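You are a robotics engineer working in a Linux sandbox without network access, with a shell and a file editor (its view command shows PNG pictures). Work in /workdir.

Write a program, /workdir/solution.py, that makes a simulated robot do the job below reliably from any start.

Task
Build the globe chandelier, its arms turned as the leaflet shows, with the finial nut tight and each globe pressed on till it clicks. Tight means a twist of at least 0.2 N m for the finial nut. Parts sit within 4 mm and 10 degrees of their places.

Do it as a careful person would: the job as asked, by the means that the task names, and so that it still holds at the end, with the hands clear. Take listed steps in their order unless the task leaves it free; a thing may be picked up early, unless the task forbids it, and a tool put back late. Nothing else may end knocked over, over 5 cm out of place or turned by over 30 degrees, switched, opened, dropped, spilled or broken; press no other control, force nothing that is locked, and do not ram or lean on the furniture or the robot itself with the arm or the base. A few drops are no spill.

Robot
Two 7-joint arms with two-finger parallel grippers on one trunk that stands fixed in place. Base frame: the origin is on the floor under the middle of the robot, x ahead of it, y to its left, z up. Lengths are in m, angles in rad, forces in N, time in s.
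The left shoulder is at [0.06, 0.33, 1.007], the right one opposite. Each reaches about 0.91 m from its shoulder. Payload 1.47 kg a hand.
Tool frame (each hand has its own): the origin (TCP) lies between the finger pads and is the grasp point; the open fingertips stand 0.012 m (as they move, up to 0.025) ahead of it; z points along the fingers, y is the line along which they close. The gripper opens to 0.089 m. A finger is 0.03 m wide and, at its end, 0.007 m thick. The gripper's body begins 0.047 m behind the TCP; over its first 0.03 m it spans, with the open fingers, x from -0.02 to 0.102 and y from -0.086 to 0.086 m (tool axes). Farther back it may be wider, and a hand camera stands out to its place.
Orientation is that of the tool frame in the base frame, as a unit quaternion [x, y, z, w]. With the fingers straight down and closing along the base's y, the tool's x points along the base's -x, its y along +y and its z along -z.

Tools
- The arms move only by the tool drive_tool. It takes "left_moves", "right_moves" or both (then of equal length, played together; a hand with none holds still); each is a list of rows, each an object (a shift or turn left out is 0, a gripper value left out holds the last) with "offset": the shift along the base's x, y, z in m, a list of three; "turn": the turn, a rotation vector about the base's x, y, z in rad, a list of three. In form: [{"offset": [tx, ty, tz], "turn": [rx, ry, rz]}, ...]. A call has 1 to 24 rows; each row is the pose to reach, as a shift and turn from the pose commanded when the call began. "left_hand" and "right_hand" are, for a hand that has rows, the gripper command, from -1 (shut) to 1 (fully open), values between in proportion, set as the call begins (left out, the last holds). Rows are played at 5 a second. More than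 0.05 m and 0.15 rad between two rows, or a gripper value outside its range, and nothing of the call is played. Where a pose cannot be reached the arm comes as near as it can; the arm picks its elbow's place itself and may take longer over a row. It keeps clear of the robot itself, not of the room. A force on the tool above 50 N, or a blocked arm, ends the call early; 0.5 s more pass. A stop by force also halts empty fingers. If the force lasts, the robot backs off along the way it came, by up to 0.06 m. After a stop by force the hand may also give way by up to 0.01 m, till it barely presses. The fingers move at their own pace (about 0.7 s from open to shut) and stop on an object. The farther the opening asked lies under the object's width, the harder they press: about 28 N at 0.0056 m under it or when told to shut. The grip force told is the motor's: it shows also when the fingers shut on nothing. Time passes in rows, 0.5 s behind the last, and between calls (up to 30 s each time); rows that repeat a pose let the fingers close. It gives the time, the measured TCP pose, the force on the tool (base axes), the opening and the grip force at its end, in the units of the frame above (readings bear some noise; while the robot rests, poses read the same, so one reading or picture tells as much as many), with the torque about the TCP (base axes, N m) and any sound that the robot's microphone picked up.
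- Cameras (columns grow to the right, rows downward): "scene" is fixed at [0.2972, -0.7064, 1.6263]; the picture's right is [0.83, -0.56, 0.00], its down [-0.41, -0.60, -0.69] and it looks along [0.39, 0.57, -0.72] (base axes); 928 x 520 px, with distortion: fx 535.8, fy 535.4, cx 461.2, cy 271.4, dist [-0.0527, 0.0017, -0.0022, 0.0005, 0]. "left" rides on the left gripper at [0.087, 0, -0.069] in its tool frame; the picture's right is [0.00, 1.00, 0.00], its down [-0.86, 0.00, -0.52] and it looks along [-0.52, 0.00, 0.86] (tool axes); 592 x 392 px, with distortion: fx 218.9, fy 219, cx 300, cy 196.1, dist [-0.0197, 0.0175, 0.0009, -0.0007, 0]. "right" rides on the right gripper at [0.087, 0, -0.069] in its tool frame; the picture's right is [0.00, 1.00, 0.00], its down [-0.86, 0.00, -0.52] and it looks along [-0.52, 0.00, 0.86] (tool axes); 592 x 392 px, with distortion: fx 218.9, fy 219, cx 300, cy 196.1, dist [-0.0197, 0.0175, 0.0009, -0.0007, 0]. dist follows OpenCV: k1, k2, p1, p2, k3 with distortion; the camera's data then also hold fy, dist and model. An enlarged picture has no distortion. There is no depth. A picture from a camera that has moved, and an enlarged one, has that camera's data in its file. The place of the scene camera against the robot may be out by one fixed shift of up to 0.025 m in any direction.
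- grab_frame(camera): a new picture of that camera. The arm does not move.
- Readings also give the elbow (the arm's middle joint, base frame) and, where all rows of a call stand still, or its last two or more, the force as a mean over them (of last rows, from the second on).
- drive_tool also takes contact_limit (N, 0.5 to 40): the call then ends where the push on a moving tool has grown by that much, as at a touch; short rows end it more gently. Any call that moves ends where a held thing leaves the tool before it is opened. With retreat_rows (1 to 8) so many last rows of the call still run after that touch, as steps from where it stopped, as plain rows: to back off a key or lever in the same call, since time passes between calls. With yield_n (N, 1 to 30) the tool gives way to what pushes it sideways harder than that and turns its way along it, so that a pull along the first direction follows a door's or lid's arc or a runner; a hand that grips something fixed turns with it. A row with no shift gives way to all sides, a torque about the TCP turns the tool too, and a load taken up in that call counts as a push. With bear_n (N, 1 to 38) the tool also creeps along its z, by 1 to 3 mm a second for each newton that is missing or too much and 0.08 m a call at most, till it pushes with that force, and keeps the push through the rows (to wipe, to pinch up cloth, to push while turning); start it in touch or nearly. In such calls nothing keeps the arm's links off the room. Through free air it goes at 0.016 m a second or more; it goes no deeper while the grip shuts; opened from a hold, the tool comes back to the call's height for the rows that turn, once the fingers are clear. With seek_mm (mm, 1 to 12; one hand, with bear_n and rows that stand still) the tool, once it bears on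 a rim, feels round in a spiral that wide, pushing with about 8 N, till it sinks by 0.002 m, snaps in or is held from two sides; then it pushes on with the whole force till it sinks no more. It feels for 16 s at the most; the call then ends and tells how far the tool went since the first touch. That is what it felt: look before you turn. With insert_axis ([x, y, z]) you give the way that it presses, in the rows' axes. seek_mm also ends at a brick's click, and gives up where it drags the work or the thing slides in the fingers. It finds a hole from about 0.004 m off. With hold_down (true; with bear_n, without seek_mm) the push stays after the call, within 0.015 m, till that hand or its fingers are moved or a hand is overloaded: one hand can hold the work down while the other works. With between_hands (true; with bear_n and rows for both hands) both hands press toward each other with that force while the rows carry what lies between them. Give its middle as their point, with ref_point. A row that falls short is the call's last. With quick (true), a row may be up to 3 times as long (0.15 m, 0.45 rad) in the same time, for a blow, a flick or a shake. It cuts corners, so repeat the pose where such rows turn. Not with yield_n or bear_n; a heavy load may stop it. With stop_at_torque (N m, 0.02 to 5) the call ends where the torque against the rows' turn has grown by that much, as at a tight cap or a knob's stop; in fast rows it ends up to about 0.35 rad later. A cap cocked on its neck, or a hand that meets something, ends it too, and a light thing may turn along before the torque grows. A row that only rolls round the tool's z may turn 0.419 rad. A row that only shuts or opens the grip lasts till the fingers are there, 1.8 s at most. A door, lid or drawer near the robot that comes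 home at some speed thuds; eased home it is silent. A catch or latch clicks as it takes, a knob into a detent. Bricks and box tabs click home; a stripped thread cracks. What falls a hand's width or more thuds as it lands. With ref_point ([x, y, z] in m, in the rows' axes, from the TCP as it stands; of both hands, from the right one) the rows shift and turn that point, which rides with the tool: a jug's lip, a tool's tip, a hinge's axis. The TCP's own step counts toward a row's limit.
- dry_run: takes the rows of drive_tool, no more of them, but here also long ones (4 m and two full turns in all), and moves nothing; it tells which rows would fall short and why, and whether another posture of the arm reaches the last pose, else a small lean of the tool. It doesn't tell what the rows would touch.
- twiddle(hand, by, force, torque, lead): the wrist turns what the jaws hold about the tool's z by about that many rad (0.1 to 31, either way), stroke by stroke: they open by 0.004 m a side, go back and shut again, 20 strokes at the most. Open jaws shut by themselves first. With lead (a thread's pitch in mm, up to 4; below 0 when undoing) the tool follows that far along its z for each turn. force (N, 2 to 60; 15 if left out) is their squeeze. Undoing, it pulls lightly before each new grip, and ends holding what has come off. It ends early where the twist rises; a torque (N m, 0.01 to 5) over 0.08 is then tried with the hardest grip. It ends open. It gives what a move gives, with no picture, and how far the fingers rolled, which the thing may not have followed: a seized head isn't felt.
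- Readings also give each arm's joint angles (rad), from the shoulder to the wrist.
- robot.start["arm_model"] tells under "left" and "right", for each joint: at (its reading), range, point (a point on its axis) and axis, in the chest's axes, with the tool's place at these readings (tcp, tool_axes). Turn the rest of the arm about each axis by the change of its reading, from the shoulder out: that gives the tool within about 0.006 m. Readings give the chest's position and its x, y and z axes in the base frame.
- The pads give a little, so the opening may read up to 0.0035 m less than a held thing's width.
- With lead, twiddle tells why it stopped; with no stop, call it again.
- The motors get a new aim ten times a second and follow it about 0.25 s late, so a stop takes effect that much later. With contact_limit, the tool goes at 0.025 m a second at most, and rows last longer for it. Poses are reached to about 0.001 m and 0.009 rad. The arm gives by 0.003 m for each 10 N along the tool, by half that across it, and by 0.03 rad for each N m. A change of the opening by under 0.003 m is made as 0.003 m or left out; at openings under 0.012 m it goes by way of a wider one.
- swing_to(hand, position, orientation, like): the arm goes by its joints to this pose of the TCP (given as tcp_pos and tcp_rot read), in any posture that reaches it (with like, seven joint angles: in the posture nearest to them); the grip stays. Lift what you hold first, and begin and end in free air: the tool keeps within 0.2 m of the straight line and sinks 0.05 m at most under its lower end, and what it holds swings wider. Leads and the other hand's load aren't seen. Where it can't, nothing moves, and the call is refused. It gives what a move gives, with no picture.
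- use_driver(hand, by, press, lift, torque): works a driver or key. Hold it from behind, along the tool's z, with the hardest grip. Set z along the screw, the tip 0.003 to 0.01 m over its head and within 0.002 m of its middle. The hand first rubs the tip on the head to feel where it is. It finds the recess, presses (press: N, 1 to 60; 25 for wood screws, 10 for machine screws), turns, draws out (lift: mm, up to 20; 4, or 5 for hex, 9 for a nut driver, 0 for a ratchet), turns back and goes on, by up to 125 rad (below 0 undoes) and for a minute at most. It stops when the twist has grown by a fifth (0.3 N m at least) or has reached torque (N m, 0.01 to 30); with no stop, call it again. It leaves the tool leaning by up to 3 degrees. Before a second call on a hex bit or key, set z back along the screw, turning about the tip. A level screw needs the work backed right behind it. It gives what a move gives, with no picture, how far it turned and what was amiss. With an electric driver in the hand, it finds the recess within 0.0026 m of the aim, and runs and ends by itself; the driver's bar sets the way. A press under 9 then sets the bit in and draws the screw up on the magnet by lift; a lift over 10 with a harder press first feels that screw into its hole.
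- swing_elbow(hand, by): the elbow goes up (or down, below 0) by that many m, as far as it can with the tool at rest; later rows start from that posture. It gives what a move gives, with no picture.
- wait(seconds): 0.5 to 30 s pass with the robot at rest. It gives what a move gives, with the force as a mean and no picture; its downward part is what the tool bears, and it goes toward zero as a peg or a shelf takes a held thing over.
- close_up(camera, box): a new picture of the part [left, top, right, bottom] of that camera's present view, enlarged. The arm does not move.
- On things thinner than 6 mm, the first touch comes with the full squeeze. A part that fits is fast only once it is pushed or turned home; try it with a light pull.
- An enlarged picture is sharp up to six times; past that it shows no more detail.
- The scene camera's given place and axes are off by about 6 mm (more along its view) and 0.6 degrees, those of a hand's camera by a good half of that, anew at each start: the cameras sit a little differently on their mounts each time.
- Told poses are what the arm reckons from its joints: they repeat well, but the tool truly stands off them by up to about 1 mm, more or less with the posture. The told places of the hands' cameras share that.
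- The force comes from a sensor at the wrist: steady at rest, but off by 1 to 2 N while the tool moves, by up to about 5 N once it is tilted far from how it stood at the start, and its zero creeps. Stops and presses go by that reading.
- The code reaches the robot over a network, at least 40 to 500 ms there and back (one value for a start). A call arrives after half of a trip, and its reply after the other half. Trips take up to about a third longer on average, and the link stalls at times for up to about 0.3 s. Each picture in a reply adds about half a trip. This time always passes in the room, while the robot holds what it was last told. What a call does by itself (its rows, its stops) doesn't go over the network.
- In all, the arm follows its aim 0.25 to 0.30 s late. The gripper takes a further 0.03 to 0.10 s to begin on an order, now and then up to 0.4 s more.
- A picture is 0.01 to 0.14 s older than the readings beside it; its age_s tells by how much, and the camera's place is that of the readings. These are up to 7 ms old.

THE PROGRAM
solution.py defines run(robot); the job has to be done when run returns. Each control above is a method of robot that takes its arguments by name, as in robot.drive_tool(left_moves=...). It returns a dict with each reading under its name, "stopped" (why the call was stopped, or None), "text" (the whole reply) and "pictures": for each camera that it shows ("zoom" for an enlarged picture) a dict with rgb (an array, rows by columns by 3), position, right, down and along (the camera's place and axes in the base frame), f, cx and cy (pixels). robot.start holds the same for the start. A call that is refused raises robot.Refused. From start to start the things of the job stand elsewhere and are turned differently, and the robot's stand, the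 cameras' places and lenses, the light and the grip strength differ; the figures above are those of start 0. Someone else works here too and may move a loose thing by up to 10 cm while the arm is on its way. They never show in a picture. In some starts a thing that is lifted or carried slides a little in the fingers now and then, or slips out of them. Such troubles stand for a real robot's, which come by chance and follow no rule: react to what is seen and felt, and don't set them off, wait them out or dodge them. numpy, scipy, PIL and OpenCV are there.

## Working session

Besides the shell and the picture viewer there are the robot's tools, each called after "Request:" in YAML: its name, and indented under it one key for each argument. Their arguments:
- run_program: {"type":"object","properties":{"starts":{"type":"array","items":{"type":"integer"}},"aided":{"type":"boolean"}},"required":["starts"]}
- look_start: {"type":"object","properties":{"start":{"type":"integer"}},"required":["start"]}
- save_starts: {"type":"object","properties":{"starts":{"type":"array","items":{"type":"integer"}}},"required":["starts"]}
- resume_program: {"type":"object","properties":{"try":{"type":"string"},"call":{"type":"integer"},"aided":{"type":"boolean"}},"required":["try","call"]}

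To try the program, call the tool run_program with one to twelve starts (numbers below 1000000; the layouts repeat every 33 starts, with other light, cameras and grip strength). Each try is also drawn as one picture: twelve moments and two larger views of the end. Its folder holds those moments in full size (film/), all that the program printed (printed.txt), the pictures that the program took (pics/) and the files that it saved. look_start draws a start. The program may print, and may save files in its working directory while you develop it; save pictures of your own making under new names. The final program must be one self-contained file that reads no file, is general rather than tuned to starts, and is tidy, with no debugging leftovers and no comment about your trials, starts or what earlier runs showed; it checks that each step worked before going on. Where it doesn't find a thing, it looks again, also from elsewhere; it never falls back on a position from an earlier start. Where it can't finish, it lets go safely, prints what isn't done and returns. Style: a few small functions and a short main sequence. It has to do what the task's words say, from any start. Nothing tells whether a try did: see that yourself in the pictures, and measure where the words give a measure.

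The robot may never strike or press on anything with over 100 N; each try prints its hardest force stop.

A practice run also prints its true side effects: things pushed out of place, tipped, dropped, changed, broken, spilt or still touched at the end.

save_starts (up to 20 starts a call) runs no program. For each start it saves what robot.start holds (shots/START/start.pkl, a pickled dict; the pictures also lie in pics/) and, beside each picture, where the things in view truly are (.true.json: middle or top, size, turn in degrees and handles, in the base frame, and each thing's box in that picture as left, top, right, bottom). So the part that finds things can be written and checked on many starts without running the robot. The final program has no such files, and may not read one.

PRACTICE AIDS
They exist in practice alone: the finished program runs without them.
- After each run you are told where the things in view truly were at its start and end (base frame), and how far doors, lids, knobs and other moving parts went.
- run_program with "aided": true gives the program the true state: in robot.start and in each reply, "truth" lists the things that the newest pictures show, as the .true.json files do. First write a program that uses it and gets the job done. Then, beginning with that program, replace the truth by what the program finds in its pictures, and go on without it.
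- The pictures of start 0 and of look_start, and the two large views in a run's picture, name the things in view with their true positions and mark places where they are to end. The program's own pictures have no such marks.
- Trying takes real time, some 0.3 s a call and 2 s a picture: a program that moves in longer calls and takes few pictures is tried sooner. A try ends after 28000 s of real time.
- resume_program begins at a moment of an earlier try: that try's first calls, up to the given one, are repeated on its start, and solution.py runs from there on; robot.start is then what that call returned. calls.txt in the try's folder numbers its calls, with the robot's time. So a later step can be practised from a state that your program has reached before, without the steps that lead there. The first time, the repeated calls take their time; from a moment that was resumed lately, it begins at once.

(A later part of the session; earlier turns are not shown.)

```bash
cd /workdir; for s in 0 5 9 14; do echo == $s; grep -E "EXP|STOP|REFUSED|FIT take fin" runs/031_start$s/log.txt | grep -v "lower<put_on\|sleeve" | sed 's/STOP stopped in row \([0-9]*\) (right hand): /STOP /; s/ T \[[^]]*\]//; s/ r-*0.0 p-*0.0//; s/ d \[[^]]*\]//' | cut -c1-150; done
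```

```text
== 0
109 193s FIT take finial nut [109] (0.7589 -0.4636 0.7415 y169.4) q1.00  truth [0.758, -0.461] z0.740 y-103 t0
118 211s   r set_down<fetch [ 0.7111 -0.4574  0.7739] y169 l30.0 F [-0.2, 0.4, 0.4] g 0.0269 q -0.1 0.7 -0.3 STOP the force on the tool changed by as 
130 232s FIT take finial nut [130] (0.7180 -0.4554 0.7414 y-90.0) q1.00  truth [0.717, -0.455] z0.740 y-104 t0
137 242s EXP taken finial nut 0 [('finial n', [0.717, -0.455, 0.827], -101.0, 0)]
148 271s EXP dropped [('finial n', [0.596, -0.463, 0.753], -63.0, 152)]
156 287s FIT take finial nut [156] (0.5964 -0.4648 0.7423 y157.2) q1.00  truth [0.596, -0.463] z0.733 y-63 t152
164 304s   r travel<set_down [ 0.5968 -0.472   0.802 ] y89 l35.0 F [0.3, 0.0, -0.4] g 0.0 q -0.7 0.7 0.9 STOP the held thing left the tool; the comman
164 304s EXP failed finial nut 0 a move stopped in row 2 (right hand): the held thing left the tool; the commanded pose is now the measured one
177 332s FIT take finial nut [177] (0.5985 -0.3883 0.7408 y-139.7) q0.94  truth [0.597, -0.386] z0.738 y-37 t91
180 339s   r take<fetch [ 0.5903 -0.3948  0.7737] y-140 l30.1 F [-0.4, -0.3, 0.7] g 0.0378 q -0.1 0.4 -1.9 STOP the force on the tool changed by as mu
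182 342s EXP failed finial nut 1 the finial nut is not in the fingers
204 391s FIT take finial nut [204] (0.5984 -0.3884 0.7408 y-139.9) q0.92  truth [0.597, -0.386] z0.738 y-37 t91
213 410s   r set_down<fetch [ 0.5988 -0.5317  0.7736] y-91 l35.0 F [-0.1, 1.3, -0.4] g 0.0269 q 0.3 0.7 -1.3 STOP the force on the tool changed by as 
236 455s FIT take finial nut [236] (0.5987 -0.5357 0.7413 y-90.0) q1.00  truth [0.597, -0.535] z0.740 y-89 t0
243 466s EXP taken finial nut 2 [('finial n', [0.598, -0.535, 0.833], -88.0, 0)]
253 486s EXP dropped [('finial n', [0.663, -0.48, 0.753], 23.0, 127)]
261 502s FIT take finial nut [261] (0.6635 -0.4808 0.7417 y131.3) q0.99  truth [0.663, -0.48] z0.731 y23 t127
270 520s   r set_down<fetch [ 0.6615 -0.4694  0.772 ] y89 l30.1 F [-0.2, 0.8, 0.2] g 0.0269 q 0.3 0.8 1.7 STOP the force on the tool changed by as muc
282 548s FIT take finial nut [282] (0.6626 -0.4803 0.7411 y-91.5) q0.98  truth [0.661, -0.479] z0.731 y-18 t127
288 559s   r take<fetch [ 0.6628 -0.4904  0.8525] y-92 l29.9 F [0.2, 0.6, 0.0] g 0.0 q -0.4 0.8 -2.2 STOP the held thing left the tool; the commanded 
290 562s EXP failed finial nut 0 the finial nut is not in the fingers
301 585s FIT take finial nut [301] (0.6766 -0.4960 0.7424 y154.3) q1.00  truth [0.676, -0.494] z0.733 y28 t152
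309 601s   r travel<set_down [ 0.6661 -0.4717  0.8023] y91 l35.0 F [0.2, 0.6, -0.2] g 0.0 q -0.6 0.9 1.0 STOP the held thing left the tool; the comman
309 601s EXP failed finial nut 1 a move stopped in row 2 (right hand): the held thing left the tool; the commanded pose is now the measured one
332 655s FIT take finial nut [332] (0.8441 0.3146 0.7404 y179.3) q0.70  truth [0.691, -0.385] z0.733 y-96 t152
338 663s EXP failed finial nut 2 the finial nut is not in the fingers
361 717s FIT take finial nut [361] (0.6924 -0.3881 0.7423 y-127.9) q1.00  truth [0.691, -0.385] z0.733 y-96 t152
367 729s   r take<fetch [ 0.6859 -0.3966  0.852 ] y-128 l29.9 F [-0.3, 0.5, -0.6] g 0.0 q -0.1 0.5 -1.7 STOP the held thing left the tool; the command
369 732s EXP failed finial nut 3 the finial nut is not in the fingers
385 771s FIT take finial nut [385] (0.6608 -0.5244 0.7414 y154.8) q0.90  truth [0.66, -0.522] z0.735 y65 t90
394 790s   r set_down<fetch [ 0.6607 -0.4786  0.7748] y89 l35.1 F [0.0, 0.5, -0.3] g 0.0269 q -0.5 1.0 0.9 STOP the force on the tool changed by as mu
410 822s FIT take finial nut [410] (0.6607 -0.4694 0.7412 y-90.0) q1.00  truth [0.66, -0.469] z0.740 y-55 t0
417 832s EXP taken finial nut 4 [('finial n', [0.66, -0.47, 0.833], -55.0, 0)]
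427 854s EXP dropped [('finial n', [0.652, -0.474, 0.754], -118.0, 90)]
435 870s FIT take finial nut [435] (0.6529 -0.4763 0.7412 y151.3) q0.98  truth [0.652, -0.474] z0.735 y-118 t90
444 889s   r set_down<fetch [ 0.6526 -0.465   0.7718] y90 l30.0 F [0.0, 1.2, -0.2] g 0.0269 q -2.4 -1.1 1.3 STOP the force on the tool changed by as m
457 919s FIT take finial nut [457] (0.6507 -0.4757 0.7414 y-90.1) q0.90  truth [0.649, -0.474] z0.736 y-180 t90
466 937s   r set_down<fetch [ 0.6393 -0.5332  0.7737] y-90 l35.2 F [-0.2, 0.7, -0.3] g 0.0269 q 0.0 0.7 -1.2 STOP the force on the tool changed by as 
477 955s FIT take finial nut [477] (0.6400 -0.5401 0.7413 y-90.0) q0.99  truth [0.639, -0.539] z0.740 y155 t0
484 966s EXP taken finial nut 0 [('finial n', [0.639, -0.54, 0.834], 155.0, 0)]
487 977s   r travel<lay [ 0.619  -0.4791  0.9   ] y75 l62.7 F [-0.3, 2.0, -0.3] g 0.0 q 0.8 1.1 1.8 STOP the held thing left the tool; the commanded p
492 990s EXP dropped [('finial n', [0.734, -0.469, 0.754], -144.0, 90)]
500 1007s FIT take finial nut [500] (0.7353 -0.4706 0.7415 y125.4) q0.96  truth [0.734, -0.469] z0.736 y-144 t90
509 1025s   r set_down<fetch [ 0.6652 -0.4517  0.7718] y90 l29.8 F [-0.4, 1.7, -0.1] g 0.0269 q 0.6 1.0 1.4 STOP the force on the tool changed by as m
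521 1052s FIT take finial nut [521] (0.6625 -0.4622 0.7415 y-89.3) q0.91  truth [0.661, -0.461] z0.739 y-179 t90
530 1070s   r set_down<fetch [ 0.6407 -0.5349  0.7749] y-90 l35.0 F [-0.9, 0.9, -0.2] g 0.0269 q 0.5 1.0 -1.7 STOP the force on the tool changed by as
541 1089s FIT take finial nut [541] (0.6411 -0.5399 0.7415 y-90.0) q1.00  truth [0.64, -0.539] z0.740 y179 t0
548 1100s EXP taken finial nut 0 [('finial n', [0.64, -0.54, 0.834], 179.0, 0)]
551 1108s   r set_down<stand_clear [ 0.6414 -0.5406  0.77  ] y-90 l0.3 F [0.2, 0.7, -0.6] g 0.0269 q 0.2 0.9 -2.3 STOP the force on the tool changed b
== 5
111 157s FIT take finial nut [111] (0.7368 -0.4609 0.7411 y-90.0) q1.00  truth [0.736, -0.461] z0.740 y-88 t0
118 165s EXP taken finial nut 0 [('finial n', [0.737, -0.461, 0.833], -88.0, 0)]
129 190s EXP dropped [('finial n', [0.605, -0.499, 0.754], 163.0, 90)]
137 205s FIT take finial nut [137] (0.6052 -0.4995 0.7414 y73.0) q0.92  truth [0.605, -0.499] z0.735 y163 t90
146 220s   r set_down<fetch [ 0.6574 -0.4729  0.7744] y90 l35.2 F [0.5, -0.3, -0.3] g 0.0269 q -0.1 1.0 0.7 STOP the force on the tool changed by as m
158 239s FIT take finial nut [158] (0.6582 -0.4643 0.7411 y-90.0) q1.00  truth [0.658, -0.464] z0.740 y123 t0
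165 247s EXP taken finial nut 0 [('finial n', [0.658, -0.464, 0.833], 123.0, 0)]
175 268s EXP dropped [('finial n', [0.717, -0.475, 0.753], 69.0, 90)]
183 282s FIT take finial nut [183] (0.7174 -0.4757 0.7417 y159.3) q0.94  truth [0.717, -0.475] z0.736 y69 t90
192 299s   r set_down<fetch [ 0.6641 -0.4711  0.774 ] y90 l34.9 F [0.4, -0.5, -0.1] g 0.0269 q 0.0 1.1 0.7 STOP the force on the tool changed by as mu
204 318s FIT take finial nut [204] (0.6643 -0.4644 0.7407 y-90.0) q1.00  truth [0.664, -0.465] z0.740 y-31 t0
211 326s EXP taken finial nut 0 [('finial n', [0.664, -0.464, 0.833], -31.0, 0)]
220 342s EXP dropped [('finial n', [0.667, -0.515, 0.753], -24.0, 180)]
228 355s FIT take finial nut [228] (0.6676 -0.5161 0.7428 y178.3) q0.97  truth [0.667, -0.515] z0.740 y-24 t180
237 371s   r set_down<fetch [ 0.6633 -0.4725  0.7734] y90 l23.0 F [0.5, -0.4, 0.4] g 0.0269 q 0.1 1.0 0.8 STOP the force on the tool changed by as muc
250 399s FIT take finial nut [250] (0.6547 -0.4600 0.7405 y60.5) q0.99  truth [0.654, -0.459] z0.731 y-79 t127
259 414s   r set_down<fetch [ 0.655  -0.4632  0.7756] y90 l10.0 F [0.3, -0.3, 0.1] g 0.0269 q 0.2 0.9 0.9 STOP the force on the tool changed by as muc
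272 442s FIT take finial nut [272] (0.6545 -0.4600 0.7415 y90.5) q0.91  truth [0.654, -0.459] z0.735 y0 t90
281 457s   r set_down<fetch [ 0.6549 -0.4717  0.7739] y90 l34.8 F [0.6, -0.7, 0.7] g 0.0269 q -0.3 0.9 0.8 STOP the force on the tool changed by as mu
293 476s FIT take finial nut [293] (0.6554 -0.4617 0.7410 y-90.0) q1.00  truth [0.655, -0.462] z0.740 y62 t0
300 484s EXP taken finial nut 0 [('finial n', [0.655, -0.461, 0.834], 62.0, 0)]
309 498s EXP dropped [('finial n', [0.59, -0.511, 0.753], -149.0, 152)]
317 510s FIT take finial nut [317] (0.5905 -0.5119 0.7419 y171.2) q1.00  truth [0.59, -0.511] z0.733 y-149 t152
326 527s   r set_down<fetch [ 0.6435 -0.4746  0.7719] y88 l35.1 F [0.7, -0.5, 0.4] g 0.0269 q -0.4 0.9 0.8 STOP the force on the tool changed by as mu
339 555s FIT take finial nut [339] (0.6362 -0.4599 0.7414 y87.1) q0.94  truth [0.635, -0.459] z0.737 y177 t90
348 570s   r set_down<fetch [ 0.6368 -0.4712  0.7742] y91 l35.1 F [0.5, -0.6, 0.7] g 0.0269 q -0.6 0.9 0.9 STOP the force on the tool changed by as mu
360 589s FIT take finial nut [360] (0.6368 -0.4627 0.7407 y-90.0) q1.00  truth [0.636, -0.463] z0.740 y-163 t0
367 597s EXP taken finial nut 0 [('finial n', [0.637, -0.463, 0.834], -163.0, 0)]
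370 604s   r set_down<stand_clear [ 0.6375 -0.4629  0.7693] y-90 l0.2 F [0.1, -0.3, -0.1] g 0.0269 q -0.6 0.7 -1.5 STOP the force on the tool changed 
== 9
112 183s FIT take finial nut [112] (0.7692 -0.4440 0.7414 y170.9) q1.00  truth [0.77, -0.443] z0.740 y-79 t0
121 199s   r set_down<fetch [ 0.7148 -0.4304  0.7748] y171 l30.4 F [0.4, -0.9, -0.2] g 0.0268 q -0.0 0.7 -0.3 STOP the force on the tool changed by as
133 219s FIT take finial nut [133] (0.7186 -0.4301 0.7411 y-90.0) q0.99  truth [0.719, -0.43] z0.740 y-84 t0
139 229s EXP failed finial nut 0 the finial nut is not in the fingers
150 249s FIT take finial nut [150] (0.7681 -0.4593 0.7411 y169.7) q1.00  truth [0.769, -0.458] z0.740 y-84 t0
159 265s   r set_down<fetch [ 0.7102 -0.4549  0.774 ] y170 l29.9 F [0.1, -1.3, 0.0] g 0.0268 q 0.0 0.7 -0.5 STOP the force on the tool changed by as m
171 286s FIT take finial nut [171] (0.7176 -0.4559 0.7411 y-90.0) q1.00  truth [0.718, -0.456] z0.740 y-84 t0
178 296s EXP taken finial nut 1 [('finial n', [0.718, -0.457, 0.833], -84.0, 0)]
189 324s EXP dropped [('finial n', [0.601, -0.448, 0.754], -174.0, 90)]
196 336s FIT take finial nut [196] (0.6008 -0.4489 0.7410 y-83.5) q0.89  truth [0.601, -0.448] z0.738 y-174 t90
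205 354s   r set_down<fetch [ 0.6012 -0.5341  0.7783] y-90 l35.0 F [0.0, -1.3, 0.6] g 0.0264 q 0.7 1.0 -1.9 STOP the force on the tool changed by as m
216 370s FIT take finial nut [216] (0.6002 -0.5393 0.7410 y-90.0) q1.00  truth [0.6, -0.539] z0.740 y108 t0
222 380s   r take<pick_up [ 0.6002 -0.54    0.8503] y-90 l0.4 F [0.0, -1.5, 0.4] g 0.0 q 0.4 0.8 -2.4 STOP the held thing left the tool; the commanded
224 382s EXP failed finial nut 0 the finial nut is not in the fingers
235 400s FIT take finial nut [235] (0.6585 -0.5389 0.7410 y-90.0) q1.00  truth [0.659, -0.539] z0.740 y107 t0
242 409s EXP taken finial nut 1 [('finial n', [0.659, -0.54, 0.833], 107.0, 0)]
253 436s EXP dropped [('finial n', [0.628, -0.448, 0.753], 53.0, 152)]
259 446s REFUSED swing_to it found no way there; nothing moved
259 446s EXP failed finial nut 0 the right hand's order was refused: it found no way there; nothing moved
269 463s FIT take finial nut [269] (0.6291 -0.4491 0.7420 y-75.7) q1.00  truth [0.628, -0.448] z0.732 y53 t152
278 481s   r set_down<fetch [ 0.6264 -0.5288  0.7724] y-109 l34.9 F [0.6, -2.0, -0.8] g 0.0264 q -0.1 0.8 -1.0 STOP the force on the tool changed by a
289 501s FIT take finial nut [289] (0.6220 -0.5424 0.7412 y-110.0) q0.91  truth [0.622, -0.542] z0.734 y-20 t90
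298 518s   r set_down<fetch [ 0.6228 -0.5342  0.7748] y-90 l35.3 F [0.5, -1.4, 0.1] g 0.0264 q 0.2 0.7 -1.2 STOP the force on the tool changed by as m
309 535s FIT take finial nut [309] (0.6225 -0.5432 0.7411 y-90.0) q1.00  truth [0.623, -0.543] z0.740 y-44 t0
316 544s EXP taken finial nut 1 [('finial n', [0.622, -0.543, 0.833], -44.0, 0)]
326 564s EXP dropped [('finial n', [0.673, -0.476, 0.753], -28.0, 152)]
334 580s FIT take finial nut [334] (0.6725 -0.4762 0.7415 y107.2) q1.00  truth [0.673, -0.476] z0.733 y-28 t152
343 598s   r set_down<fetch [ 0.6601 -0.4735  0.7718] y91 l35.0 F [0.3, -1.8, -0.2] g 0.0268 q -0.5 1.0 0.9 STOP the force on the tool changed by as m
356 627s FIT take finial nut [356] (0.6608 -0.4587 0.7414 y90.7) q0.93  truth [0.662, -0.459] z0.735 y1 t90
365 644s   r set_down<fetch [ 0.6612 -0.472   0.7752] y90 l35.1 F [0.2, -1.5, 0.0] g 0.0268 q -0.7 1.0 1.0 STOP the force on the tool changed by as mu
377 666s FIT take finial nut [377] (0.6621 -0.4642 0.7412 y-90.0) q1.00  truth [0.662, -0.465] z0.740 y63 t0
384 675s EXP taken finial nut 0 [('finial n', [0.662, -0.465, 0.833], 63.0, 0)]
387 680s REFUSED swing_to it found no way there; nothing moved
391 686s EXP dropped [('finial n', [0.616, -0.608, 0.753], 95.0, 0)]
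398 694s FIT take finial nut [398] (0.6153 -0.6078 0.7408 y-90.0) q1.00  truth [0.616, -0.608] z0.740 y95 t0
405 704s EXP taken finial nut 0 [('finial n', [0.615, -0.609, 0.833], 95.0, 0)]
408 712s   r set_down<stand_clear [ 0.616  -0.6075  0.769 ] y-90 l0.5 F [0.3, -1.6, 0.4] g 0.0268 q -1.0 0.9 -1.7 STOP the force on the tool changed b
== 14
108 158s FIT take finial nut [108] (0.7156 -0.4438 0.7413 y-90.0) q1.00  truth [0.716, -0.446] z0.740 y-90 t0
115 167s EXP taken finial nut 0 [('finial n', [0.716, -0.446, 0.833], -90.0, 0)]
126 192s EXP dropped [('finial n', [0.619, -0.456, 0.754], -3.0, 90)]
133 202s FIT take finial nut [133] (0.6183 -0.4552 0.7416 y-93.6) q0.92  truth [0.619, -0.456] z0.740 y-3 t90
142 218s   r set_down<fetch [ 0.6196 -0.5353  0.7754] y-90 l35.0 F [0.6, 0.0, 0.6] g 0.0269 q 0.6 0.9 -1.7 STOP the force on the tool changed by as mu
153 234s FIT take finial nut [153] (0.6193 -0.5438 0.7410 y-90.0) q1.00  truth [0.62, -0.546] z0.740 y89 t0
160 243s EXP taken finial nut 0 [('finial n', [0.619, -0.546, 0.833], 89.0, 0)]
163 251s   r travel<lay [ 0.6028 -0.4817  0.9005] y108 l51.2 F [0.6, 0.2, 0.4] g 0.0 q 1.0 1.6 0.7 STOP the held thing left the tool; the commanded po
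168 263s EXP dropped [('finial n', [0.691, -0.403, 0.753], 24.0, 0)]
175 269s FIT take finial nut [175] (0.6893 -0.4006 0.7403 y-90.0) q0.99  truth [0.691, -0.403] z0.740 y24 t0
182 278s EXP taken finial nut 0 [('finial n', [0.69, -0.403, 0.834], 24.0, 0)]
191 294s EXP dropped [('finial n', [0.72, -0.48, 0.754], -31.0, 90)]
198 306s FIT take finial nut [198] (0.7188 -0.4787 0.7414 y-121.6) q0.89  truth [0.72, -0.48] z0.739 y-31 t90
206 320s   r travel<set_down [ 0.6408 -0.5353  0.8011] y-91 l35.1 F [0.4, 0.1, 0.7] g 0.0 q 0.7 1.1 -2.0 STOP the held thing left the tool; the comman
206 320s EXP failed finial nut 0 a move stopped in row 2 (right hand): the held thing left the tool; the commanded pose is now the measured one
218 341s FIT take finial nut [218] (0.6465 -0.4623 0.7415 y-94.6) q0.93  truth [0.647, -0.463] z0.740 y-5 t90
227 357s   r set_down<fetch [ 0.6402 -0.5343  0.7749] y-90 l34.7 F [0.8, 0.2, 0.9] g 0.0269 q 0.4 0.8 -1.5 STOP the force on the tool changed by as mu
238 373s FIT take finial nut [238] (0.6406 -0.5396 0.7409 y-90.0) q1.00  truth [0.641, -0.541] z0.740 y-2 t0
245 382s EXP taken finial nut 1 [('finial n', [0.641, -0.541, 0.834], -2.0, 0)]
255 402s EXP dropped [('finial n', [0.718, -0.475, 0.753], -62.0, 127)]
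262 413s FIT take finial nut [262] (0.7178 -0.4740 0.7412 y-118.9) q0.99  truth [0.718, -0.475] z0.730 y-62 t127
271 428s   r set_down<fetch [ 0.6444 -0.531   0.7757] y-91 l9.7 F [0.6, -0.2, 0.5] g 0.0269 q 0.2 0.8 -2.0 STOP the force on the tool changed by as mu
282 445s FIT take finial nut [282] (0.6409 -0.5360 0.7414 y-90.5) q0.94  truth [0.642, -0.537] z0.735 y0 t90
291 460s   r set_down<fetch [ 0.6416 -0.5354  0.7746] y-90 l35.0 F [0.4, 0.2, 1.1] g 0.0269 q 0.6 1.0 -1.8 STOP the force on the tool changed by as mu
302 475s FIT take finial nut [302] (0.6407 -0.5427 0.7407 y-90.0) q1.00  truth [0.641, -0.545] z0.740 y64 t0
309 484s EXP taken finial nut 0 [('finial n', [0.641, -0.544, 0.833], 64.0, 0)]
310 486s   r travel<set_down [ 0.641  -0.5419  1.0159] y-90 l0.1 F [0.1, 0.0, 0.6] g 0.0 q 0.2 0.7 -2.2 STOP the held thing left the tool; the command
```

```bash
cd /workdir; ls; ls dev; wc -l src/*.py
```

```text
__pycache__
dev
fits.pkl
log.txt
pics
runs
shots
solution.py
src
start0
build.sh
dims.py
e1.py
e10.py
e11.py
e12.py
e13.py
e14.py
e2.py
e3.py
e4.py
e5.py
e6.py
e7.py
e8.py
e9.py
endpics.py
last.sh
leaf.py
lg.sh
lib0.py
margins.py
mont.py
nuts.pkl
pv.py
refit.py
rf.py
slips.py
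solution_026.py
spots.pkl
src_014
src_017
src_019
src_021
src_023
src_025
src_026
src_028
src_030
t_cal.py
t_doubt.py
t_fall.py
t_lie.py
t_lie2.py
t_nut.py
t_nut_make.py
t_q.py
t_reg.py
t_spot.py
t_spot2.py
t_spot_make.py
t_stem.py
t_stem2.py
t_z.py
tol.py
vis.py
vt.py
wrap.py
  163 src/a_parts.py
  223 src/b_vision.py
  183 src/c_hand.py
  515 src/d_steps.py
 1084 total
```

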